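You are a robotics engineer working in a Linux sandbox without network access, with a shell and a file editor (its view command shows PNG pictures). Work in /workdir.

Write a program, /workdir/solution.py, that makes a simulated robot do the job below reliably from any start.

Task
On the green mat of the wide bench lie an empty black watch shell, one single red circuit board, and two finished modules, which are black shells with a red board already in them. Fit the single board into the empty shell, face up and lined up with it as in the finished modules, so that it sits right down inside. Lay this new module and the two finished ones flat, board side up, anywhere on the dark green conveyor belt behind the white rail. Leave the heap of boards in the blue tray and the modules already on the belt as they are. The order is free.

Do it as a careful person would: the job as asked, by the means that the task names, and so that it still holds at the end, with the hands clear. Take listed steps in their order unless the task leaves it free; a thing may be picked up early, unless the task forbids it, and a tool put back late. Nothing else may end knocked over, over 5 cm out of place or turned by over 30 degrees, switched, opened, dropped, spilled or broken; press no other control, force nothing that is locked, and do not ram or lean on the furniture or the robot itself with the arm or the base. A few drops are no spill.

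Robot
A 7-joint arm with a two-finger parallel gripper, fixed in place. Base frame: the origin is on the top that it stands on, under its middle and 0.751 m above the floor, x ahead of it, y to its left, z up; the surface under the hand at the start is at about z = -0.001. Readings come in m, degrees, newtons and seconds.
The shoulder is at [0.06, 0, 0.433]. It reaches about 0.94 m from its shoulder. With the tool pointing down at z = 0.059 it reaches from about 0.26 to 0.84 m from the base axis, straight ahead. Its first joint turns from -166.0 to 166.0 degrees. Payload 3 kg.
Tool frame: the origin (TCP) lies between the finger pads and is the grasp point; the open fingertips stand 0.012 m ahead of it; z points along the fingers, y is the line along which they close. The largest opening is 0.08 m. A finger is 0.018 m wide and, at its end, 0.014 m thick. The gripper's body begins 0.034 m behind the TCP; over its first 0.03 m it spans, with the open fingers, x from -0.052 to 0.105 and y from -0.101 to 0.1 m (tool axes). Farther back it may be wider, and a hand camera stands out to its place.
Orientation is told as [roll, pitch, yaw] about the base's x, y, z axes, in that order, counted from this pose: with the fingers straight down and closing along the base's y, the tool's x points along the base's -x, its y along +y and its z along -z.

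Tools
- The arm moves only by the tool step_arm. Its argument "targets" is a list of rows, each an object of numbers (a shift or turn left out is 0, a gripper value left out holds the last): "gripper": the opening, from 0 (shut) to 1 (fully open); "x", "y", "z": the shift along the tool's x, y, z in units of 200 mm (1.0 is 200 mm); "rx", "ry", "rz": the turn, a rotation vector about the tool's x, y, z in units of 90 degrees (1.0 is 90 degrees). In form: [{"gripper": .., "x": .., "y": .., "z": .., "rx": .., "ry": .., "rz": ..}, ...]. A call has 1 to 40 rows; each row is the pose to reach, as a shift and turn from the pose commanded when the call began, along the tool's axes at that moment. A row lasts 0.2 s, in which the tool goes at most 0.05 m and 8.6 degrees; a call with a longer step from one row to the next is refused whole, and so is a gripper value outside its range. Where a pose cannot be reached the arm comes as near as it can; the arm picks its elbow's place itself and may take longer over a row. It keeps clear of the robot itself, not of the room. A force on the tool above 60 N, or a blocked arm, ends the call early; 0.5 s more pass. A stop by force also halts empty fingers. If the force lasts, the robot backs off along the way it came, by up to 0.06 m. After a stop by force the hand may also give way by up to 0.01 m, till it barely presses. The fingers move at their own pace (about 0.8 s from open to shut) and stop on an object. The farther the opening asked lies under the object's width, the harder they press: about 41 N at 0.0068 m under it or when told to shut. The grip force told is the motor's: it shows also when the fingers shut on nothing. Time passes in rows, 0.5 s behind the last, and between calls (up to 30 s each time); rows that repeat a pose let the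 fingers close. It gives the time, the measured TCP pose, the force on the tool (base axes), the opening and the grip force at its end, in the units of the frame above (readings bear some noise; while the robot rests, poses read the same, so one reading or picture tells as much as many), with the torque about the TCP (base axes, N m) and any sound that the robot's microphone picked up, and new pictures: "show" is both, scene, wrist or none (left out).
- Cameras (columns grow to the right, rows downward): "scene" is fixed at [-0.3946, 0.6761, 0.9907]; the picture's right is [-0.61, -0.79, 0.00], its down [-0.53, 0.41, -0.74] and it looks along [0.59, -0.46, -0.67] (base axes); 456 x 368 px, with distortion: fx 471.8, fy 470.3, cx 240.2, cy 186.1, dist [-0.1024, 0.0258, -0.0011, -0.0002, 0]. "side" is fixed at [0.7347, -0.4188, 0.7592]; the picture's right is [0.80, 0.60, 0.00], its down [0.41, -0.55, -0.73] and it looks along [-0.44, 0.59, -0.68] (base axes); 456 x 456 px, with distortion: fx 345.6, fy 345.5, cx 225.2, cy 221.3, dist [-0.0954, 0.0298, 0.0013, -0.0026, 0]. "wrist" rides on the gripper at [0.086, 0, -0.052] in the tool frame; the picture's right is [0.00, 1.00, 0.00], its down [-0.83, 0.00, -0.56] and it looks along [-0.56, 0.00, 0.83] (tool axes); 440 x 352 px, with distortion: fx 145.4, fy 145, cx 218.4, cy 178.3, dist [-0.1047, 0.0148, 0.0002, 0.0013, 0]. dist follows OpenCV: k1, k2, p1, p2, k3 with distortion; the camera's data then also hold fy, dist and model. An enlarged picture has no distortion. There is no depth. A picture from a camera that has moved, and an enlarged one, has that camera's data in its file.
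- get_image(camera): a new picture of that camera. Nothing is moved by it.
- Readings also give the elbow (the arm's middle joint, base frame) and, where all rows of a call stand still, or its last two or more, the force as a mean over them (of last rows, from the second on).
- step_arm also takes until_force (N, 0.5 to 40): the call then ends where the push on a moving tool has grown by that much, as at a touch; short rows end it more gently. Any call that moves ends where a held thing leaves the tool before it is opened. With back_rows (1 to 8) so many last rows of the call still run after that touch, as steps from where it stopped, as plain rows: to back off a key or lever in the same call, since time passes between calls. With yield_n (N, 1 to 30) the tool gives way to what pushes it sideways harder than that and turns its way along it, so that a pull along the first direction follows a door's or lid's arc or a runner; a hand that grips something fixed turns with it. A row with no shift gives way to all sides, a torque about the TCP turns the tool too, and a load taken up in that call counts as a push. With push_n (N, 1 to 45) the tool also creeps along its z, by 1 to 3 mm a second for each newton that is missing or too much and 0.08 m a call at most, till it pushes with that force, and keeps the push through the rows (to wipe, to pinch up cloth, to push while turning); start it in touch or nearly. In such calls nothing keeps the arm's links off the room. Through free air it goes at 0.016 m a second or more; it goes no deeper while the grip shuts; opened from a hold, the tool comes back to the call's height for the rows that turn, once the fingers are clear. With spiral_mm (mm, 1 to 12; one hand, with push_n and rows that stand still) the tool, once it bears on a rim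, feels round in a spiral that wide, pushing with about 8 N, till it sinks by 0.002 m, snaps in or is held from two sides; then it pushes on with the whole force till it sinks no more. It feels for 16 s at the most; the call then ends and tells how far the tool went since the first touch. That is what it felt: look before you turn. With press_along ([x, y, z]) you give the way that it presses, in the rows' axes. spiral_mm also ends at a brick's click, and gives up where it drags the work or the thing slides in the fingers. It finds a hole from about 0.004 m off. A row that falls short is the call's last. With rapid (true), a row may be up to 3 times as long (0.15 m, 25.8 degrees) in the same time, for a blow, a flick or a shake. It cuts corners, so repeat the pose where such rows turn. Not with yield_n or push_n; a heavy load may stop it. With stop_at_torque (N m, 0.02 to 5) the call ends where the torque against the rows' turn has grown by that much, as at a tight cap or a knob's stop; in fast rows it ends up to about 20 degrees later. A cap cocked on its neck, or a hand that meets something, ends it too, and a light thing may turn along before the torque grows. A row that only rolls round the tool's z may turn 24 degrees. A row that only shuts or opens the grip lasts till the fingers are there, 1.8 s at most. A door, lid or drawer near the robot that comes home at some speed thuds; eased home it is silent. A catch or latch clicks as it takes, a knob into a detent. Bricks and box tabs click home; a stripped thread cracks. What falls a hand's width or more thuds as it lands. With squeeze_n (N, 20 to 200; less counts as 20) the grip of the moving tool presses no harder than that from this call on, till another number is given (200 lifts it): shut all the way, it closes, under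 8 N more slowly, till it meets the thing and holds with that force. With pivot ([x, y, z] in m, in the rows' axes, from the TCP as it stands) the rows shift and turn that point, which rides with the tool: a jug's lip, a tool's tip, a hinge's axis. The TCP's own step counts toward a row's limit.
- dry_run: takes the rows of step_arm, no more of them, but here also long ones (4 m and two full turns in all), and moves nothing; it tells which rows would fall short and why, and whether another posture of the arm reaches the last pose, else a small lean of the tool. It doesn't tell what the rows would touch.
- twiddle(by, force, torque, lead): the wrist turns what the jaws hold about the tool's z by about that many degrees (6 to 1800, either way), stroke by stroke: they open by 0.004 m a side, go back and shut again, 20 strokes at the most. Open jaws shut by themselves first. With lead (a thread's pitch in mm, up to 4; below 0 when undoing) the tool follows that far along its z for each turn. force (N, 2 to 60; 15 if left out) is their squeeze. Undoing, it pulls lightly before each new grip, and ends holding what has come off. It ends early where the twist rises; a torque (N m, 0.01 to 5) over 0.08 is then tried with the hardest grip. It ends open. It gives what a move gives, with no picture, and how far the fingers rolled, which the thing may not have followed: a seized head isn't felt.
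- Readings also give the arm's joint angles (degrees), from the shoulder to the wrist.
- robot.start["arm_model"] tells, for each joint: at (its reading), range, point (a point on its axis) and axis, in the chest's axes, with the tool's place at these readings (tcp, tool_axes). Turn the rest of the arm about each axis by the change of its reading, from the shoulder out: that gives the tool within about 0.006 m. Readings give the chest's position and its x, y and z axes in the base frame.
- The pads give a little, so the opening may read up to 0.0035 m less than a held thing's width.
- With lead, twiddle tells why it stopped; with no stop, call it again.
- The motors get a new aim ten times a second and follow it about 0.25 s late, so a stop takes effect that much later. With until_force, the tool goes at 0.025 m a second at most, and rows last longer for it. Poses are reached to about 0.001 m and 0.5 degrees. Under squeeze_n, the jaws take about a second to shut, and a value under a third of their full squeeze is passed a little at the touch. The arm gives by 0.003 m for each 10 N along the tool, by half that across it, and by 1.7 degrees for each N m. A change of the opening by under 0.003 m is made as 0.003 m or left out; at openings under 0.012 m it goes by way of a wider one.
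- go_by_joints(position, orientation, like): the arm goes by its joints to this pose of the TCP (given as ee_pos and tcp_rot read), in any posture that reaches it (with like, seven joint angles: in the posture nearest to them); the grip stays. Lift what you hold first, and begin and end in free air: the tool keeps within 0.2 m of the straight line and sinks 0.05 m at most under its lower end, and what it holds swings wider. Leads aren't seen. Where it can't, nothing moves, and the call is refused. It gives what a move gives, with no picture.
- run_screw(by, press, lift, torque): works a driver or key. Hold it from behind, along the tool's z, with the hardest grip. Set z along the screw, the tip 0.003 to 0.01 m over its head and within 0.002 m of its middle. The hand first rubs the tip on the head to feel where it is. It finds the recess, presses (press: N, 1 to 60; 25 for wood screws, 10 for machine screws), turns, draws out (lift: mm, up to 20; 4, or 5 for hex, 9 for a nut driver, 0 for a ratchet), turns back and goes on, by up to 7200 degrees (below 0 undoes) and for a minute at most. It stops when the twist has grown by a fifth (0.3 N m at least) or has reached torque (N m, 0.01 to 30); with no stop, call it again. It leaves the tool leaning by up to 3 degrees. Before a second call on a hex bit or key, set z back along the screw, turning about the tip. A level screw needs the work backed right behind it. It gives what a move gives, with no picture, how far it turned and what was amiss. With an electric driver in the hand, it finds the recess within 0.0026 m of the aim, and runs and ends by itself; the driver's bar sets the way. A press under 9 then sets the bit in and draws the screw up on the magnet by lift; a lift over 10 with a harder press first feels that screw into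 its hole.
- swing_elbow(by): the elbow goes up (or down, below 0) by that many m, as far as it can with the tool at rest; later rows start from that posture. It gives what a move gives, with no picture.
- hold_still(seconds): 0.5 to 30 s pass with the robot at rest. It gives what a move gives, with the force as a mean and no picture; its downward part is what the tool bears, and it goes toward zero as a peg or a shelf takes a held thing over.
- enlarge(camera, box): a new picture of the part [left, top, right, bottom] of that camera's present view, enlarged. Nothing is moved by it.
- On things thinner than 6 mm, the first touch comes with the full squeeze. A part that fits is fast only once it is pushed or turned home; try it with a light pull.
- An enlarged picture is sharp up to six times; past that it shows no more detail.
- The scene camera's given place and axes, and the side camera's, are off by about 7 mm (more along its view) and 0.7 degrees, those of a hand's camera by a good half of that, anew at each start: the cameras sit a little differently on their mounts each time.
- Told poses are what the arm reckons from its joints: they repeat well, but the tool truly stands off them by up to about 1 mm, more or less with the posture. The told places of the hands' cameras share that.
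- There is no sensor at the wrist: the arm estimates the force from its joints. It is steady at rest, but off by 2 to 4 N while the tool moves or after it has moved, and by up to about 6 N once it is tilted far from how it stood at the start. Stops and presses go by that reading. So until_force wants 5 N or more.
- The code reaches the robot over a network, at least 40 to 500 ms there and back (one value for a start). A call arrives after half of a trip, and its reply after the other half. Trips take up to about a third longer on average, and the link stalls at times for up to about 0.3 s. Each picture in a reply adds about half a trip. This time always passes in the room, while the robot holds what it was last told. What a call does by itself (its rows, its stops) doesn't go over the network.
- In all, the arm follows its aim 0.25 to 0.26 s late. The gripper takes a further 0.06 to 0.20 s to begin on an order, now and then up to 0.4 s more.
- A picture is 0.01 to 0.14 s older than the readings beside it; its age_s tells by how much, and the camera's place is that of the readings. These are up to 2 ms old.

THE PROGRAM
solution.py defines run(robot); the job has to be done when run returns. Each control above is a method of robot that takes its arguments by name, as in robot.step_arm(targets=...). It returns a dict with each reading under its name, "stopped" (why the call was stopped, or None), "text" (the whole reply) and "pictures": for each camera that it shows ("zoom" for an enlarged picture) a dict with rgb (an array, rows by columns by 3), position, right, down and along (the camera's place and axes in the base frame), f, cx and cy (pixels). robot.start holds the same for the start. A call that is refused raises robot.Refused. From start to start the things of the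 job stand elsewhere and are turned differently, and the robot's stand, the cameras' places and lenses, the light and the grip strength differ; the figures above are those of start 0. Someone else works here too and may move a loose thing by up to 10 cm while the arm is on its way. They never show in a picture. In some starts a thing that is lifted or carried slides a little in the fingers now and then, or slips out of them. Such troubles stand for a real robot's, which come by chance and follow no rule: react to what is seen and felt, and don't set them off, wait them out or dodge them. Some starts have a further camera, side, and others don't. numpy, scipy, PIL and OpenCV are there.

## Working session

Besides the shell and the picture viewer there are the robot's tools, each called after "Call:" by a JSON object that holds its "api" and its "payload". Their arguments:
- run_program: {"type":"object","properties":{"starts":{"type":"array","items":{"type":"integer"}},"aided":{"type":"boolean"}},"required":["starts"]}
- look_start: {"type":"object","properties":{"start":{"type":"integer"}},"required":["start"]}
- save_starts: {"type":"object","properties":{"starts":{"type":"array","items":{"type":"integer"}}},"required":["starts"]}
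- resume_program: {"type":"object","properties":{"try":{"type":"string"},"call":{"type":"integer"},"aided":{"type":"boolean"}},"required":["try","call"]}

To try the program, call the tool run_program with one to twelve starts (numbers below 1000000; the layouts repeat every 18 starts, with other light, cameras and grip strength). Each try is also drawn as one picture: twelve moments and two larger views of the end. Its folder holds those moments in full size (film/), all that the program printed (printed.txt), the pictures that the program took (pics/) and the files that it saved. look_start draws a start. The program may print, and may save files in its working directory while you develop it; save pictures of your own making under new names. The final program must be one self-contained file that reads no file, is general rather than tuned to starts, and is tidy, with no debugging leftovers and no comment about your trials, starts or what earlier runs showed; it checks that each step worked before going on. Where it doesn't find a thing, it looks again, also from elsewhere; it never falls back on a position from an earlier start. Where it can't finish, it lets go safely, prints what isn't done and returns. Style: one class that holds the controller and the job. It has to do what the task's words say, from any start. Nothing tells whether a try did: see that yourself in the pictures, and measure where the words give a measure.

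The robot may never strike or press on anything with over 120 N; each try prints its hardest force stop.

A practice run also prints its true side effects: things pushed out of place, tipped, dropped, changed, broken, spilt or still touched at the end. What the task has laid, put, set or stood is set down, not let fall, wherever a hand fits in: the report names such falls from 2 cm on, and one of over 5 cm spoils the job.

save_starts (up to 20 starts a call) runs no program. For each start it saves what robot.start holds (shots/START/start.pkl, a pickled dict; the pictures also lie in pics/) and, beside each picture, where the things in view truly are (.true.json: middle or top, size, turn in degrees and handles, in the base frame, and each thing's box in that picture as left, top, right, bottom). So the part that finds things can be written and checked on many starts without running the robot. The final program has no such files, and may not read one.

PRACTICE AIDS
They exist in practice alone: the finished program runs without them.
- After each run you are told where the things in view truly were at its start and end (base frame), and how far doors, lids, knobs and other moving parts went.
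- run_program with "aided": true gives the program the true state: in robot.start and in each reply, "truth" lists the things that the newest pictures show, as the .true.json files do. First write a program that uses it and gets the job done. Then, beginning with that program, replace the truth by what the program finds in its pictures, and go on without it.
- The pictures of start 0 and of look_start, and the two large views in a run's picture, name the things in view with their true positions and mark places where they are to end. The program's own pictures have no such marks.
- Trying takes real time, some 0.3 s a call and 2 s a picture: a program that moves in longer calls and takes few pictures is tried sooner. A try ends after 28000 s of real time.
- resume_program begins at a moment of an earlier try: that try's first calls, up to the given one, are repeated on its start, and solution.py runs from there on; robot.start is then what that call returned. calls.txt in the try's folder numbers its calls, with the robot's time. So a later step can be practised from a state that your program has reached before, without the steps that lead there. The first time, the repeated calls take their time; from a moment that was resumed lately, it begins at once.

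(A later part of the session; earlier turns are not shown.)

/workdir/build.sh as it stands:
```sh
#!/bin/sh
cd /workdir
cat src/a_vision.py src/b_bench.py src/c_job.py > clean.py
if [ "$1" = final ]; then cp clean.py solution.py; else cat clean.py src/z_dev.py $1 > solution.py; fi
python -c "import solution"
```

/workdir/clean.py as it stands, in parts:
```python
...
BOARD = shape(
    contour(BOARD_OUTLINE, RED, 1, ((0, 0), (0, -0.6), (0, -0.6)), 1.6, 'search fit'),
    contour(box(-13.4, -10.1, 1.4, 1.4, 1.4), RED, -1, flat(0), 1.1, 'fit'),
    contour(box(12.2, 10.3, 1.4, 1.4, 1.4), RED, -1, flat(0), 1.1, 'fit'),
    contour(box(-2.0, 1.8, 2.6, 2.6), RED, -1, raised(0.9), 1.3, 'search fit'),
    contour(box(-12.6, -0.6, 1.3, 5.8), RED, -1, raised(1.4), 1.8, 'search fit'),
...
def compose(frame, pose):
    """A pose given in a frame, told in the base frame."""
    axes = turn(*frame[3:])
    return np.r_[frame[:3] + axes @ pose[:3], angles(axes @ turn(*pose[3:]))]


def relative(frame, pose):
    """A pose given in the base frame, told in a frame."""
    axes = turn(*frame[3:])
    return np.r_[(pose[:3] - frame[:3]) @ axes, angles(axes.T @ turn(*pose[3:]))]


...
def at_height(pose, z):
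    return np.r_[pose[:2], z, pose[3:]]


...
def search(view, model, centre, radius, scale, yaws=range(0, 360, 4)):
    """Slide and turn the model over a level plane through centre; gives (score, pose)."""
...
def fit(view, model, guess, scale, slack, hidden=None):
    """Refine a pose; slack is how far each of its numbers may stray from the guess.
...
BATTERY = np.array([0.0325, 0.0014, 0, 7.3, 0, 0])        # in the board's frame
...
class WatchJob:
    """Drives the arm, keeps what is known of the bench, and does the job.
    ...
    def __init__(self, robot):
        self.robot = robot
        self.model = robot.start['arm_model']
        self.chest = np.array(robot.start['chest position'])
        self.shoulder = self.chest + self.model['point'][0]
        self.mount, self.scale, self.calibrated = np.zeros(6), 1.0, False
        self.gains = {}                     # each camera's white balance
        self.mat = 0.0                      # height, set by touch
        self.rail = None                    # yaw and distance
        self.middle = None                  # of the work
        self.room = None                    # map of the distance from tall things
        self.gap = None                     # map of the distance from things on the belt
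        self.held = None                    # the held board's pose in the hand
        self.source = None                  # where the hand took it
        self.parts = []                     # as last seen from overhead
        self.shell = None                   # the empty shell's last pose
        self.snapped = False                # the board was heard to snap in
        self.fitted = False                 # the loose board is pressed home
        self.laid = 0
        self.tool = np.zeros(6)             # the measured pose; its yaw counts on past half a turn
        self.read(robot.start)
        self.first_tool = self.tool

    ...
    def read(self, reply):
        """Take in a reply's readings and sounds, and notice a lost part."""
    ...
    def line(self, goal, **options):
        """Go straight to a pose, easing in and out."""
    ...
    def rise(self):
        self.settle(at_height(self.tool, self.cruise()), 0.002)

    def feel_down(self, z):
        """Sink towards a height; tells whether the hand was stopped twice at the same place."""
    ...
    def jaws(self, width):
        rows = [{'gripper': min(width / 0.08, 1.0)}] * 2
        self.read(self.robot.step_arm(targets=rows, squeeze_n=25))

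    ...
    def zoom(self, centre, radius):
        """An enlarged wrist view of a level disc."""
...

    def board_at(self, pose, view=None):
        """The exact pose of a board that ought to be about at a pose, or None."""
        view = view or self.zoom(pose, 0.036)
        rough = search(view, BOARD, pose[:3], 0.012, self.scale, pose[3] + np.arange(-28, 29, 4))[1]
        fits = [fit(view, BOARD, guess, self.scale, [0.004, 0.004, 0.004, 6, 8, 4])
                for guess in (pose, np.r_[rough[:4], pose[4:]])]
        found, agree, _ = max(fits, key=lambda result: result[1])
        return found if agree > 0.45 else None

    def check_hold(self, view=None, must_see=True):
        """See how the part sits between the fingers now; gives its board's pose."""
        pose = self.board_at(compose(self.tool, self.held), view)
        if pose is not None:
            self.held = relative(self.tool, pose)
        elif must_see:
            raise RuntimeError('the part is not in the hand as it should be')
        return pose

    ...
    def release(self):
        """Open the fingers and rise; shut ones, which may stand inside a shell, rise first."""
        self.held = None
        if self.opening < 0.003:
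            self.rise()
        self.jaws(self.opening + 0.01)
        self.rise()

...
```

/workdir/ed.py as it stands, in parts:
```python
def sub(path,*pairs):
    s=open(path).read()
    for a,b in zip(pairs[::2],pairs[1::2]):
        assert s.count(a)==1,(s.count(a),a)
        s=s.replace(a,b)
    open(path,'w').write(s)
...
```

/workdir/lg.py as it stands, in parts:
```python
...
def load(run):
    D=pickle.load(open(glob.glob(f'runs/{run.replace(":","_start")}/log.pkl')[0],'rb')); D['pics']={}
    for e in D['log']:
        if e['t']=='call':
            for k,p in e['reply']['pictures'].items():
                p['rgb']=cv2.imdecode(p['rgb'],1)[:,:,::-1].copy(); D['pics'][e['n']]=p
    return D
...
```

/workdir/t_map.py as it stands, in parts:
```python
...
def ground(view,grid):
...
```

```bash
cd /workdir && cat src/a_vision.py; cat src/z_dev.py; cat t_cling.py; cat ed.py
```

```text
"""Fit the loose board into the empty watch shell and lay all three modules on the belt.

Lengths are in metres and angles in degrees unless a name or comment says otherwise.
A part's pose is [x, y, z, yaw, pitch, roll]; its x axis points to the battery end.
"""
from types import SimpleNamespace

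import cv2
import numpy as np
from scipy import ndimage
from scipy.optimize import least_squares
from scipy.spatial.transform import Rotation

MM = 0.001
SWELL = 0.3                                 # how far (mm) blur may shift an outline
RED, DARK, YELLOW = range(3)                # colour channels, see channels()


# ---------------------------------------------------------------- the parts' shapes

def contour(corners, channel, sign, levels, spacing, use):
    """Edge samples along an anticlockwise polygon (mm).

    levels holds three (outward growth, height) pairs, of which the one that looks outermost
    makes the edge; sign is 1 if the channel is higher inside; use is for 'search' and 'fit'.
    """
    ring = np.vstack([corners, corners[:1]]).astype(float)
    steps = np.diff(ring, axis=0)
    ends = np.r_[0, np.cumsum(np.linalg.norm(steps, axis=1))]
    count = round(ends[-1] / spacing)
    samples = []
    for s in (np.arange(count) + 0.5) * ends[-1] / count:
        k = np.searchsorted(ends, s) - 1
        along = steps[k] / np.linalg.norm(steps[k])
        xy, normal = ring[k] + (s - ends[k]) * along, np.array([along[1], -along[0]])
        samples.append(([np.r_[xy + grow * normal, z] * MM for grow, z in levels],
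                        np.r_[normal, 0], channel, sign, 'search' in use, 'fit' in use))
    return samples


def box(x, y, half_x, half_y, radius=0.0):
    """Corners of a rectangle with rounded corners; a disc if the radius is its half size."""
    corners = []
    for k, (sx, sy) in enumerate([(1, 1), (-1, 1), (-1, -1), (1, -1)]):
        for a in np.radians(90 * k + np.linspace(0, 90, 7 if radius else 1)):
            corners.append((x + sx * (half_x - radius) + radius * np.cos(a),
                            y + sy * (half_y - radius) + radius * np.sin(a)))
    return np.array(corners)


def shape(*contours):
    names = ('points', 'normal', 'channel', 'sign', 'search', 'fit')
    return dict(zip(names, map(np.array, zip(*sum(contours, [])))))


def join(first, second):
    return {key: np.concatenate([first[key], second[key]]) for key in first}


def flat(z):
    return (0, z), (0, z), (0, z)


def raised(z):
    return (0, z), (0, 0), (0, 0)


# Shell: origin in the middle of the rim's top. Brass pins, outer wall, display, orange tab.
PINS = np.array([(x, y, 0) for x in (-16.27, 16.27) for y in (-13.25, 13.25)]) * MM
SHELL = shape(
    contour(box(0, 0, 18.55, 15.45, 6.3), DARK, 1, ((0, -0.2), (0.95, -3.0), (0.95, -6.5)),
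            2.0, 'search fit'))
FLOOR = shape(
    contour(box(0, 0, 13.4, 10.5), DARK, -1, flat(-5.8), 4.0, 'search'),
    contour(box(-8.6, 0, 3.9, 6.05), YELLOW, 1, flat(-5.7), 1.5, 'search'))
EMPTY_SHELL = join(SHELL, FLOOR)
# Board: origin in the middle of the red face. Outline, rings, chip, plugs, bead, battery, motor.
BOARD_OUTLINE = np.array([(15.8, 12.8), (-11.2, 12.8), (-15.8, 8.2), (-15.8, -12.8), (15.8, -12.8)])
BOARD = shape(
    contour(BOARD_OUTLINE, RED, 1, ((0, 0), (0, -0.6), (0, -0.6)), 1.6, 'search fit'),
    contour(box(-13.4, -10.1, 1.4, 1.4, 1.4), RED, -1, flat(0), 1.1, 'fit'),
    contour(box(12.2, 10.3, 1.4, 1.4, 1.4), RED, -1, flat(0), 1.1, 'fit'),
    contour(box(-2.0, 1.8, 2.6, 2.6), RED, -1, raised(0.9), 1.3, 'search fit'),
    contour(box(-12.6, -0.6, 1.3, 5.8), RED, -1, raised(1.4), 1.8, 'search fit'),
    contour(box(-1.6, -4.7, 7.9, 1.8), RED, -1, flat(1.2), 3.0, 'search'),
    contour(np.array([(21.1, 8.1), (23.1, -7.9), (28.4, -7.2), (26.4, 8.8)]),
            YELLOW, 1, flat(1.7), 2.5, 'search'),
    contour(box(-6.0, 23.3, 4.0, 4.0, 4.0), DARK, 1, flat(4.5), 3.0, 'search'))
# Module: the shell's corners, the motor and the battery's corners.
MODULE_ENDS = np.array([(-20, -17, 0), (-20, 17, 0), (20, -17, 0), (20, 17, 0),
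                        (-6, 28, 0), (44, -5, 0), (42, 11, 0)]) * MM


# ---------------------------------------------------------------- geometry

def wrap(angle):
    return (angle + 180.0) % 360.0 - 180.0


def turn(yaw, pitch=0.0, roll=0.0):
    return Rotation.from_euler('ZYX', [yaw, pitch, roll], degrees=True).as_matrix()


def angles(matrix):
    return Rotation.from_matrix(matrix).as_euler('ZYX', degrees=True)


def compose(frame, pose):
    """A pose given in a frame, told in the base frame."""
    axes = turn(*frame[3:])
    return np.r_[frame[:3] + axes @ pose[:3], angles(axes @ turn(*pose[3:]))]


def relative(frame, pose):
    """A pose given in the base frame, told in a frame."""
    axes = turn(*frame[3:])
    return np.r_[(pose[:3] - frame[:3]) @ axes, angles(axes.T @ turn(*pose[3:]))]


def level(xy, z, yaw):
    return np.r_[xy[:2], z, yaw, 0.0, 0.0]


def at_height(pose, z):
    return np.r_[pose[:2], z, pose[3:]]


def apart(a, b):
    """Distance in plan."""
    return np.linalg.norm(a[..., :2] - b[..., :2], axis=-1)


def remount(picture, error):
    """The picture with its camera shifted and turned by error (camera axes, m and rad)."""
    axes = np.column_stack([picture['right'], picture['down'], picture['along']])
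    return dict(picture, eye=picture['position'] + axes @ error[:3],
                axes=axes @ Rotation.from_rotvec(error[3:6]).as_matrix())


def project(view, points):
    """Pixels of points; those that the lens cannot show land far outside the picture."""
    local = (np.asarray(points) - view['eye']) @ view['axes']
    x, y = (local[..., k] / np.maximum(local[..., 2], 1e-4) for k in (0, 1))
    k1, k2, p1, p2, k3 = view.get('dist', np.zeros(5))
    r2 = x * x + y * y
    radial = 1 + r2 * (k1 + r2 * (k2 + r2 * k3))
    u = view['f'] * (x * radial + 2 * p1 * x * y + p2 * (r2 + 2 * x * x)) + view['cx']
    v = view.get('fy', view['f']) * (y * radial + 2 * p2 * x * y + p1 * (r2 + 2 * y * y))
    return np.where((r2 < 6)[..., None], np.stack([u, v + view['cy']], -1), -1e4)


def sample(view, image, points):
    """The image's values at a two-dimensional array of points; NaN where it does not show them."""
    pixels = project(view, points).astype(np.float32)
    return cv2.remap(image, pixels, None, cv2.INTER_LINEAR, borderValue=[np.nan] * 3)


def white_balance(rgb):
    """Gains that take the colour cast out of a picture whose lowest rows are white."""
    white = np.median(rgb[-16:], axis=(0, 1)) + 1
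    return np.clip(white[1] / white, 0.8, 1.25).astype(np.float32)


def channels(rgb):
    """Redness, blackness and yellowness, each scaled so that a clear edge is a step of about 1."""
    r, g, b = np.moveaxis(rgb, -1, 0)
    light = np.clip(0.35 * cv2.GaussianBlur(r, (0, 0), 6), 14, 40)
    red = ((r + b) / 2 - g) / light
    return np.dstack([red, np.minimum(red, 0) - np.log(g + 10) / 0.4, (np.minimum(r, g) - b) / 35])


# ---------------------------------------------------------------- finding a part in a picture

def facing(view, model, pose, scale):
    """Each edge sample's outermost point, and how steeply its side faces away from the camera."""
    eye = turn(*pose[3:]).T @ (view['eye'] - pose[:3])
    rays = model['points'][:, 0] * scale - eye
    away = np.sum(rays * model['normal'], axis=1) / np.abs(rays[:, 2])
    reach = (np.sum(model['points'] * model['normal'][:, None], axis=2)
             + model['points'][:, :, 2] * away[:, None])
    return model['points'][np.arange(len(away)), reach.argmax(axis=1)], away


def search(view, model, centre, radius, scale, yaws=range(0, 360, 4)):
    """Slide and turn the model over a level plane through centre; gives (score, pose)."""
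    half, margin = round(radius / MM), 42
    ticks = np.arange(-2 * (half + margin), 2 * (half + margin) + 1) * MM / 2
    grid = np.stack([*np.meshgrid(ticks, ticks), np.zeros((len(ticks),) * 2)], -1) + centre
    plan = cv2.GaussianBlur(sample(view, view['channels'], grid), (5, 5), 1.2)
    steps = []
    for a in np.radians(np.arange(0, 360, 15)):
        shifts = (np.float32([[1, 0, d * np.cos(a)], [0, 1, d * np.sin(a)]]) for d in (2, -2))
        inner, outer = (cv2.warpAffine(plan, shift, plan.shape[:2])[::2, ::2] for shift in shifts)
        steps.append(np.moveaxis(np.nan_to_num(np.tanh(inner - outer)), -1, 0).copy())
    slope = (centre - view['eye'])[:2] / (view['eye'][2] - centre[2])
    used, best = model['search'], (-1.0, None)
    for yaw in yaws:
        points = facing(view, model, np.r_[centre, yaw, 0, 0], scale)[0][used] @ turn(yaw).T * scale
        cells = np.round((points[:, :2] + points[:, 2:] * slope) / MM).astype(int) + margin
        normals = model['normal'][used] @ turn(yaw).T
        ways = np.round(np.degrees(np.arctan2(normals[:, 1], normals[:, 0])) / 15).astype(int) % 24
        total = np.zeros((2 * half + 1,) * 2, np.float32)
        for (i, j), way, channel, sign in zip(np.clip(cells, 0, 2 * margin), ways,
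                                              model['channel'][used], model['sign'][used]):
            total += sign * steps[way][channel, j:j + 2 * half + 1, i:i + 2 * half + 1]
        j, i = np.unravel_index(total.argmax(), total.shape)
        score = total[j, i] / used.sum()
        if score > best[0]:
            best = score, np.r_[centre + [(i - half) * MM, (j - half) * MM, 0], yaw, 0, 0]
    return best


def shows_red(view, pose):
    """Whether more of a part's middle is reddish than the orange tab of an empty shell."""
    middle = np.stack(np.meshgrid(np.arange(-11, 12), np.arange(-9, 10), 0), -1)[:, :, 0] * MM
    red, green, _ = sample(view, view['scenery'], pose[:3] + middle @ turn(pose[3]).T).T
    return np.mean(red - green > 0.15 * (red + 30)) > 0.38


def uncovered(view, points, hidden):
    """Which points lie outside a polygon of the picture, if there is one."""
    return np.array([hidden is None or cv2.pointPolygonTest(hidden, tuple(pixel), True) < -4
                     for pixel in project(view, points)])


def find_pins(view, pose, scale, reach, hidden):
    """Where the picture has a shell's pins; each counts as eight edges that cross in its middle."""
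    axes, step = turn(*pose[3:]), 0.08 * MM
    ticks = np.arange(-round(reach / step) - 25, round(reach / step) + 26) * step
    patch = np.stack(np.meshgrid(ticks, ticks, 0), -1)[:, :, 0] @ axes.T
    nearness = np.maximum(1 - np.sum(patch ** 2, axis=2) / (reach + MM) ** 2, 0)
    world = PINS * scale @ axes.T + pose[:3]
    visible = uncovered(view, world, hidden)
    found = visible.copy()
    for k in np.flatnonzero(visible):
        brass = np.nan_to_num(sample(view, view['channels'], world[k] + patch)[..., YELLOW])
        spot = cv2.GaussianBlur(brass, (0, 0), 6) - cv2.GaussianBlur(brass, (0, 0), 12)
        merit = spot * (spot == ndimage.maximum_filter(spot, 5)) * nearness
        found[k] = merit.max() > 0.06
        world[k] += patch.reshape(-1, 3)[merit.argmax()]
    picks = np.repeat(np.flatnonzero(found), 8)
    return dict(points=PINS[picks], tangents=np.eye(3)[np.arange(len(picks)) % 2],
                pixels=project(view, world)[picks], outer=picks < 0), 8 * visible.sum()


def find_edges(view, model, pose, scale, reach, hidden):
    """Where the picture has the model's edges, within reach of where the pose puts them."""
    points, away = facing(view, model, pose, scale)
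    walled = model['points'][:, 0, 2] > model['points'][:, 1, 2]
    outer = walled & (np.abs(points[:, :2]).max(axis=1) > 0.008)
    used = model['fit'] & ~(outer & (away < -0.2))
    axes, normals, points = turn(*pose[3:]), model['normal'][used], points[used]
    tangents = np.cross([0, 0, 1], normals)
    world = points * scale @ axes.T + pose[:3]
    step = 0.08 * MM
    offsets = np.arange(-round(reach / step) - 8, round(reach / step) + 9) * step
    lines = world[:, None] + offsets[:, None] * (normals @ axes.T)[:, None]
    profile = sum(sample(view, view['channels'], lines + side * (tangents @ axes.T)[:, None])
                  for side in (-0.15 * MM, 0, 0.15 * MM)) / 3
    profile = profile[np.arange(len(points)), :, model['channel'][used]] * model['sign'][used, None]
    visible = np.isfinite(profile).all(axis=1) & uncovered(view, world, hidden)
    fall = -5.0 * ndimage.gaussian_filter1d(np.nan_to_num(profile), 2.0, axis=1, order=1)
    peak = (fall[:, 8:-8] >= fall[:, 7:-9]) & (fall[:, 8:-8] > fall[:, 9:-7])
    merit = np.tanh(fall[:, 8:-8]) * peak * (1 - 0.5 * (offsets[8:-8] / reach) ** 2)
    k = merit.argmax(axis=1) + 8
    before, top, after = (fall[np.arange(len(k)), k + d] for d in (-1, 0, 1))
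    found = visible & (merit.max(axis=1) > 0.15)
    shift = offsets[k] + step * (after - before) / np.maximum(2 * (2 * top - before - after), 1e-6)
    pixels = project(view, world + shift[:, None] * (normals @ axes.T))
    return dict(points=points[found], tangents=tangents[found], pixels=pixels[found],
                outer=outer[used][found]), max(visible.sum(), used.sum() / 3)


def misfit(view, edges, pose, scale, swell):
    """How far (mm) each found edge lies from the model's; blur makes the outline swell (mm)."""
    axes = turn(*pose[3:])
    world = edges['points'] * scale @ axes.T + pose[:3]
    here = project(view, world)
    way = project(view, world + MM * edges['tangents'] @ axes.T) - here
    off = edges['pixels'] - here
    across = (way[:, 0] * off[:, 1] - way[:, 1] * off[:, 0]) / (np.linalg.norm(way, axis=1) + 1e-9)
    distance = (world - view['eye']) @ view['axes'][:, 2]
    return across * distance / view['f'] / MM - swell * edges['outer']


def soften(residuals, width):
    """Residuals in units of width, such that least squares all but ignores the large ones."""
    return np.sign(residuals) * np.sqrt(np.log1p((residuals / width) ** 2))


def fit(view, model, guess, scale, slack, hidden=None):
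    """Refine a pose; slack is how far each of its numbers may stray from the guess.

    Gives the pose, the share of the visible edges that agree with it, and those edges.
    """
    def errors(x, edges, width):
        off = misfit(view, edges, guess + slack * x[:6], scale, SWELL * x[6])
        return np.r_[soften(off, width), x]

    pose, slack, x = np.array(guess, float), np.array(slack, float), np.zeros(7)
    grain = max(0.1, 0.6 * np.linalg.norm(pose[:3] - view['eye']) / view['f'] / MM)
    for reach in (2.0, 1.4, 0.9, 0.6, 0.4):
        edges, expected = find_edges(view, model, pose, scale, max(reach, 2 * grain) * MM, hidden)
        if model is SHELL:
            pins, more = find_pins(view, pose, scale, reach * MM, hidden)
            edges, expected = join(edges, pins), expected + more
        width = max(reach ** 2 / 3, grain)
        x = least_squares(errors, x, args=(edges, width), ftol=1e-4, max_nfev=15).x
        pose = guess + slack * x[:6]
    agree = np.abs(misfit(view, edges, pose, scale, SWELL * x[6])) < 2.5 * grain
    return pose, agree.sum() / expected, {key: edges[key][agree] for key in edges}


# ================================================================ development hooks
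import pickle as _pk, time as _time, traceback as _tb
_LOG = []
_CTX = []


def _slim(x):
    if isinstance(x, SimpleNamespace):
        return dict(kind=x.kind, pose=np.array(x.pose))
    if isinstance(x, dict):
        return {'pic': x['id']} if 'id' in x else '{}'
    if isinstance(x, (list, tuple)):
        return [_slim(y) for y in x[:12]]
    if isinstance(x, np.ndarray) and x.size > 40:
        return 'array'
    return x


class _Proxy:
    def __init__(self, robot):
        self._r = robot; self.start = robot.start; self.Refused = robot.Refused; self.n = 0

    def __getattr__(self, name):
        def call(**kw):
            self.n += 1
            try:
                reply = getattr(self._r, name)(**kw)
            except self.Refused as e:
                _LOG.append(dict(t='refused', n=self.n, name=name, kw=kw, text=str(e), ctx=list(_CTX)))
                raise
            for p in reply.get('pictures', {}).values():
                p['id'] = self.n
            keep = dict(reply)
            keep['pictures'] = {k: dict(p, rgb=cv2.imencode('.jpg', p['rgb'][:, :, ::-1], [cv2.IMWRITE_JPEG_QUALITY, 98, cv2.IMWRITE_JPEG_SAMPLING_FACTOR, cv2.IMWRITE_JPEG_SAMPLING_FACTOR_444])[1]) for k, p in reply.get('pictures', {}).items()}
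            _LOG.append(dict(t='call', n=self.n, name=name, kw=kw, reply=keep, ctx=list(_CTX), wall=_time.time()))
            if self.n > 900:
                raise KeyboardInterrupt
            return reply
        return call


def _trace(owner, name, job=None):
    inner = owner[name] if isinstance(owner, dict) else getattr(owner, name)

    def outer(*a, **k):
        _CTX.append(name)
        out = 'raised'
        try:
            out = inner(*a, **k)
            return out
        except RuntimeError as e:
            out = 'raised ' + str(e)
            raise
        finally:
            _CTX.pop()
            args = [next((n for n in ('BOARD', 'SHELL', 'EMPTY_SHELL', 'FLOOR') if x is globals()[n]), None) or _slim(x) for x in a]
            _LOG.append(dict(t='fn', name=name, args=args, out=_slim(out), ctx=list(_CTX),
                             state=dict(mount=job.mount, scale=job.scale, mat=job.mat, rail=job.rail, held=job.held, tool=job.tool, shell=job.shell, gains=job.gains)))
    if isinstance(owner, dict):
        owner[name] = outer
    else:
        setattr(owner, name, outer)


def run(robot):
    t0, c0 = _time.time(), _time.process_time()
    job = WatchJob(_Proxy(robot))
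    skip = 'attempt read rows others grips nearby bearing on_bench along depth grid open_spot leeway easiest view viewpoint all_found carrying run step line creep settle'.split()
    for name in vars(WatchJob):
        if not name.startswith('_') and name not in skip:
            _trace(job, name, job)
    for name in ('search', 'fit'):
        _trace(globals(), name, job)
    try:
        job.run()
    except BaseException:
        print(_tb.format_exc())
    print('wall %.0f cpu %.0f' % (_time.time() - t0, _time.process_time() - c0))
    _pk.dump(dict(log=_LOG, start=robot.start, room=None if job.room is None else job.room.astype(np.float16),
                  gap=None if job.gap is None else job.gap.astype(np.float16)), open('log.pkl', 'wb'))
from lg import *
import clean as C
for d in sorted(sum((glob.glob(f'runs/{r}_*') for r in sys.argv[1:]),[])):
    L=[e for e in pickle.load(open(d+'/log.pkl','rb'))['log'] if e['t']=='call' and 'ee_pos' in e['reply']]; s=''
    for a,b,c in zip(L,L[1:],L[2:]):
        ra,rb,rc=a['reply'],b['reply'],c['reply']
        if ra['finger_force']>5 and ra['opening']>.01 and rb['opening']>ra['opening']+.005:
            def near(r):
                T=[t for t in r.get('truth',[]) if t['name'] in('wet-glued red circuit board','bonded red circuit board') and np.linalg.norm(np.subtract(t['centre'],ra['ee_pos'])[:2])<.035]
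                return np.array(T[0]['centre']) if T else np.full(3,np.nan)
            o=(near(rb)-near(ra))@C.turn(ra['tcp_rot'][2])*1000; up=(near(rc)-near(rb))[2]*1000
            s+=' | %s w%.0f y%+.0f up%.0f'%('ins' if 'insert' in b['ctx'] else 'set',ra['opening']*1000,o[1],up)
    print(d[5:].replace('_start',':'),s)
def sub(path,*pairs):
    s=open(path).read()
    for a,b in zip(pairs[::2],pairs[1::2]):
        assert s.count(a)==1,(s.count(a),a)
        s=s.replace(a,b)
    open(path,'w').write(s)
J='src/c_job.py';V='src/a_vision.py';B='src/b_bench.py'
def cut(path,a,b,new):
    s=open(path).read(); i=s.index(a); j=s.index(b,i); open(path,'w').write(s[:i]+new+s[j:])
```

```bash
cd /workdir && cat > x1.py <<'EOF'

def run(robot):
    import pickle
    pics=[]
    def show(tag, r):
        T=[t for t in r.get('truth',[]) if t['name'] in('cured watch module',)]
        print(tag, r.get('time'), r.get('ee_pos'), r.get('tcp_rot'), r.get('opening'), r.get('wrist_force'), r.get('stopped'), [(t['centre'],t['yaw'],t['tilt']) for t in T])
        return T and T[0]['centre'][2]>-0.005
    op=lambda w: robot.step_arm(targets=[{'gripper':w/0.08}]*2, squeeze_n=25)
    up=lambda: robot.step_arm(targets=[{'z':-0.025},{'z':-0.05}])
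    show('open', op(.026))
    for k in range(3):
        s=show('up', up())
        print('   ->', 'STUCK' if s else 'free')
        show('down', robot.step_arm(targets=[{'z':0.01*k} for k in range(1,8)], until_force=6))
    show('up', up())
EOF
cat clean.py x1.py > solution.py
```

```text
(no output)
```

Call:
{"api": "resume_program", "payload": {"try": "034_start117", "call": 222, "aided": true}}

```text
start 117: the program ran to its end; ended at 367 s after 8 calls; force stops 0; side effects: none; picture: runs/038_start117/film.png
truly, at the start (base frame, m): wet-glued red circuit board middle [0.311, -0.396, -0.003], turned 179.0 degrees; work shell top [0.469, -0.512, -0.003], turned 163.0 degrees; black watch shell middle [0.469, -0.512, -0.003], turned 163.0 degrees; green conveyor belt middle [0.365, -0.785, -0.046], turned 179.0 degrees; wet-glued watch module middle [0.478, -0.378, -0.003], turned 165.0 degrees; cured watch module middle [0.29, -0.158, -0.003], turned -169.0 degrees; heaped red circuit board middle [0.702, -0.254, 0.044], turned 170.0 degrees; heaped red circuit board middle [0.726, -0.243, 0.065], turned -167.0 degrees; heaped red circuit board middle [0.697, -0.269, 0.06], turned 161.0 degrees; heaped red circuit board middle [0.72, -0.25, 0.042], turned 115.0 degrees; heaped red circuit board middle [0.721, -0.272, 0.071], turned -130.0 degrees; heaped red circuit board middle [0.712, -0.271, 0.07], turned -122.0 degrees; heaped red circuit board middle [0.734, -0.264, 0.055], turned -34.0 degrees; heaped red circuit board middle [0.779, -0.243, 0.05], turned 84.0 degrees; heaped red circuit board middle [0.722, -0.279, 0.046], turned -67.0 degrees; heaped red circuit board middle [0.742, -0.264, 0.045], turned -88.0 degrees
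truly, at the end (base frame, m): wet-glued red circuit board middle [0.389, -0.659, -0.005], turned -1.0 degrees; work shell top [0.375, -0.666, -0.007], turned -1.0 degrees; black watch shell middle [0.375, -0.666, -0.007], turned -1.0 degrees; green conveyor belt middle [0.365, -0.785, -0.046], turned 179.0 degrees; wet-glued watch module middle [0.276, -0.658, -0.007], turned -2.0 degrees; cured watch module middle [0.211, -0.647, -0.007], turned -93.0 degrees; bonded red circuit board middle [0.217, -0.66, -0.005], turned -93.0 degrees; fitted red circuit board middle [0.145, -0.636, -0.005], turned 47.0 degrees; black watch module middle [0.141, -0.65, -0.007], turned 47.0 degrees; wet-glued red circuit board middle [0.289, -0.651, -0.005], turned -2.0 degrees; black watch module middle [0.126, -0.867, -0.007], turned -5.0 degrees; fitted red circuit board middle [0.139, -0.876, -0.005], turned -5.0 degrees; black watch module middle [0.223, -0.679, 0.399], turned -103.0 degrees; black watch module middle [-0.132, -0.868, -0.007], turned 129.0 degrees; fitted red circuit board middle [-0.146, -0.862, -0.005], turned 129.0 degrees; black phone middle [0.134, -0.677, 0.399], turned 175.0 degrees
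open 355.2 [0.2075, -0.6808, 0.0027] [0.5, -0.2, -83.8] 0.0257 [0.2, 0.3, 0.4] None [([0.211, -0.647, -0.006], -93.0, 1)]
up 356.4 [0.2061, -0.68, 0.0126] [0.5, -0.3, -83.8] 0.0257 [-1.0, 0.5, -0.7] None [([0.21, -0.647, 0.004], -92.0, 3)]
   -> STUCK
down 358.7 [0.2071, -0.6802, 0.0012] [0.5, -0.2, -83.8] 0.0257 [-0.7, 2.8, 2.3] stopped in row 7: the force on the tool changed by as much as was asked; the commanded pose now lies on the row's line, as far along as the tool got [([0.211, -0.647, -0.007], -93.0, 0)]
up 359.9 [0.207, -0.6805, 0.0107] [0.5, -0.2, -83.8] 0.0257 [-1.9, 1.3, -1.1] None [([0.211, -0.647, -0.007], -93.0, 0)]
   -> free
down 362.0 [0.2074, -0.6803, 0.0012] [0.5, -0.2, -83.8] 0.0257 [1.6, 2.3, 2.7] stopped in row 7: the force on the tool changed by as much as was asked; the commanded pose now lies on the row's line, as far along as the tool got [([0.211, -0.647, -0.007], -93.0, 0)]
up 363.2 [0.2072, -0.6801, 0.0111] [0.5, -0.2, -83.8] 0.0257 [0.9, -0.5, 0.1] None [([0.211, -0.647, -0.007], -93.0, 0)]
   -> free
down 365.4 [0.2071, -0.6801, 0.0012] [0.5, -0.2, -83.8] 0.0257 [0.4, -0.4, 2.1] stopped in row 7: the force on the tool changed by as much as was asked; the commanded pose now lies on the row's line, as far along as the tool got [([0.211, -0.647, -0.007], -93.0, 0)]
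up 366.5 [0.2072, -0.6798, 0.0113] [0.5, -0.2, -83.8] 0.0257 [-0.2, 0.5, 0.4] None [([0.211, -0.647, -0.007], -93.0, 0)]
```

```bash
cd /workdir && rm -rf src_034 && cp -r src src_034 && python - <<'EOF'
from ed import *
sub(J,
'''    def board_at(self, pose, view=None):
        """The exact pose of a board that ought to be about at a pose, or None."""
        view = view or self.zoom(pose, 0.036)
        rough = search(view, BOARD, pose[:3], 0.012, self.scale, pose[3] + np.arange(-28, 29, 4))[1]
        fits = [fit(view, BOARD, guess, self.scale, [0.004, 0.004, 0.004, 6, 8, 4])
                for guess in (pose, np.r_[rough[:4], pose[4:]])]
''',
'''    def board_at(self, *poses, view=None):
        """The exact pose of a board that ought to be about at one of some poses, or None."""
        view, fits = view or self.zoom(poses[0], 0.036), []
        for pose in poses:
            yaws = pose[3] + np.arange(-28, 29, 4)
            rough = search(view, BOARD, pose[:3], 0.012, self.scale, yaws)[1]
            fits += [fit(view, BOARD, guess, self.scale, [0.004, 0.004, 0.004, 6, 8, 4])
                     for guess in (pose, np.r_[rough[:4], pose[4:]])]
''',
'pose = self.board_at(compose(self.tool, self.held), view)',
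'pose = self.board_at(compose(self.tool, self.held), view=view)',
'''        self.held = None
        if self.opening < 0.003:
            self.rise()
        self.jaws(self.opening + 0.01)
        self.rise()
''',
'''        held, self.held = self.held, None
        if self.opening < 0.003:
            self.rise()
        self.jaws(self.opening + 0.01)
        if held is not None:
            self.leave_behind(held)
        self.rise()

    def leave_behind(self, held):
        """Lift the open fingers a little; a part that clings to one is wiped off on the ground."""
        low, width, lying = self.tool, self.opening, compose(self.tool, held)
        for k in range(4):
            self.line(at_height(low, low[2] + 0.01))
            board = self.board_at(lying, compose(self.tool, held))
            if board is not None and (compose(board, BATTERY) - compose(lying, BATTERY))[2] < 0.005:
                return
            self.feel_down(low[2] - 0.004)
            if k % 2:
                self.jaws(0.0)
                self.jaws(width)
''')
EOF
./build.sh && awk 'length>100' clean.py; ls shots | tr '\n' ' '; sed -n 215,226p runs/034_start117/calls.txt
```

```text
0 1 10 11 12 13 14 15 16 17 18 19 2 20 21 22 23 24 25 26 27 28 29 3 30 31 32 33 34 35 36 37 38 39 4 40 41 42 43 44 45 46 47 48 49 5 50 51 52 53 54 55 56 57 58 59 6 60 61 62 63 64 65 66 67 68 69 7 70 71 72 73 74 8 9 215 337.4 s enlarge
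216 339.0 s step_arm
217 343.6 s step_arm
218 348.0 s step_arm
219 348.3 s enlarge
220 349.7 s step_arm
221 352.5 s step_arm
222 353.9 s step_arm
223 355.2 s step_arm
224 356.4 s step_arm
225 356.7 s enlarge
226 358.4 s step_arm
```

Call:
{"api": "save_starts", "payload": {"starts": [117]}}

```text
shots/117: start.pkl, pics/000_scene.true.json, pics/000_wrist.true.json, pics/000_side.true.json
```

```bash
cd /workdir && cat > x1.py <<'EOF'

def run(robot):
    import pickle
    now=robot.start
    first=pickle.load(open('/workdir/shots/117/start.pkl','rb'))
    class P:
        start=first; Refused=robot.Refused
        def __getattr__(s,n):
            def call(**k):
                r=getattr(robot,n)(**k)
                T=[t for t in r.get('truth',[]) if t['name'] in('cured watch module',)]
                print(n, r.get('time'), r.get('ee_pos'), r.get('opening'), str(r.get('stopped'))[:20], [(t['centre'],t['yaw'],t['tilt']) for t in T])
                return r
            return call
    job=WatchJob(P()); job.read(now); job.mat=-0.0075
    job.gains={}
    c=compose(job.tool,np.array([-.0325,0,-.008,0,0,0]))
    v=job.zoom(c,.04)
    b=job.board_at(search(v,BOARD,c[:3],.015,1.)[1],view=v); print('board',b)
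    job.held=relative(job.tool,b)
    inner=job.board_at
    def ba(*a,**k):
        o=inner(*a,**k); print('board_at',None if o is None else np.round(o,4)); return o
    job.board_at=ba
    job.release()
EOF
cat clean.py x1.py > solution.py
```

```text
(no output)
```

Call:
{"api": "resume_program", "payload": {"try": "034_start117", "call": 222, "aided": true}}

```text
start 117: the program ran to its end; ended at 365 s after 9 calls; force stops 0; side effects: none; picture: runs/040_start117/film.png
truly, at the start (base frame, m): wet-glued red circuit board middle [0.311, -0.396, -0.003], turned 179.0 degrees; work shell top [0.469, -0.512, -0.003], turned 163.0 degrees; black watch shell middle [0.469, -0.512, -0.003], turned 163.0 degrees; green conveyor belt middle [0.365, -0.785, -0.046], turned 179.0 degrees; wet-glued watch module middle [0.478, -0.378, -0.003], turned 165.0 degrees; cured watch module middle [0.29, -0.158, -0.003], turned -169.0 degrees; heaped red circuit board middle [0.702, -0.254, 0.044], turned 170.0 degrees; heaped red circuit board middle [0.726, -0.243, 0.065], turned -167.0 degrees; heaped red circuit board middle [0.697, -0.269, 0.06], turned 161.0 degrees; heaped red circuit board middle [0.72, -0.25, 0.042], turned 115.0 degrees; heaped red circuit board middle [0.721, -0.272, 0.071], turned -130.0 degrees; heaped red circuit board middle [0.712, -0.271, 0.07], turned -122.0 degrees; heaped red circuit board middle [0.734, -0.264, 0.055], turned -34.0 degrees; heaped red circuit board middle [0.779, -0.243, 0.05], turned 84.0 degrees; heaped red circuit board middle [0.722, -0.279, 0.046], turned -67.0 degrees; heaped red circuit board middle [0.742, -0.264, 0.045], turned -88.0 degrees
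truly, at the end (base frame, m): wet-glued red circuit board middle [0.389, -0.659, -0.005], turned -1.0 degrees; work shell top [0.375, -0.666, -0.007], turned -1.0 degrees; black watch shell middle [0.375, -0.666, -0.007], turned -1.0 degrees; green conveyor belt middle [0.365, -0.785, -0.046], turned 179.0 degrees; wet-glued watch module middle [0.276, -0.658, -0.007], turned -2.0 degrees; cured watch module middle [0.211, -0.647, -0.007], turned -93.0 degrees; bonded red circuit board middle [0.218, -0.661, -0.005], turned -93.0 degrees; fitted red circuit board middle [0.145, -0.636, -0.005], turned 47.0 degrees; black watch module middle [0.141, -0.65, -0.007], turned 47.0 degrees; wet-glued red circuit board middle [0.289, -0.651, -0.005], turned -2.0 degrees; black watch module middle [0.126, -0.867, -0.007], turned -5.0 degrees; fitted red circuit board middle [0.139, -0.876, -0.005], turned -5.0 degrees; black watch module middle [0.223, -0.679, 0.399], turned -103.0 degrees; black phone middle [0.134, -0.677, 0.399], turned 175.0 degrees; black watch module middle [0.284, -0.638, 0.399], turned 166.0 degrees; fitted red circuit board middle [0.272, -0.627, 0.401], turned 166.0 degrees
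enlarge None None None None [([0.207, -0.648, -0.007], -92.0, 0)]
board [ 2.07341842e-01 -6.44844213e-01 -2.53877139e-03  2.68102284e+02
  5.05543545e-01  3.53301331e-02]
step_arm 355.8 [0.2071, -0.6808, 0.0026] 0.0257 None [([0.211, -0.647, -0.006], -93.0, 1)]
step_arm 357.0 [0.2071, -0.6799, 0.0127] 0.0257 None [([0.211, -0.646, 0.003], -93.0, 3)]
enlarge None None None None [([0.211, -0.647, 0.003], -93.0, 3)]
board_at [ 2.11500e-01 -6.43700e-01  7.30000e-03 -9.27159e+01 -8.10000e-02
 -2.30510e+00]
step_arm 360.2 [0.2073, -0.6808, 0.0012] 0.0257 stopped in row 8: th [([0.211, -0.647, -0.007], -93.0, 0)]
step_arm 361.9 [0.2072, -0.6808, 0.0012] 0.0257 stopped in row 2: th [([0.211, -0.647, -0.007], -93.0, 0)]
step_arm 363.2 [0.2072, -0.68, 0.0125] 0.0257 None [([0.211, -0.647, -0.007], -93.0, 0)]
enlarge None None None None [([0.211, -0.647, -0.007], -93.0, 0)]
board_at [ 2.1150e-01 -6.4400e-01 -2.9000e-03 -9.3019e+01  1.0903e+00  3.1050e-01]
step_arm 365.2 [0.2072, -0.6802, 0.031] 0.0257 None [([0.211, -0.647, -0.007], -93.0, 0)]
```

```bash
cd /workdir && ./build.sh
```

```text
(no output)
```

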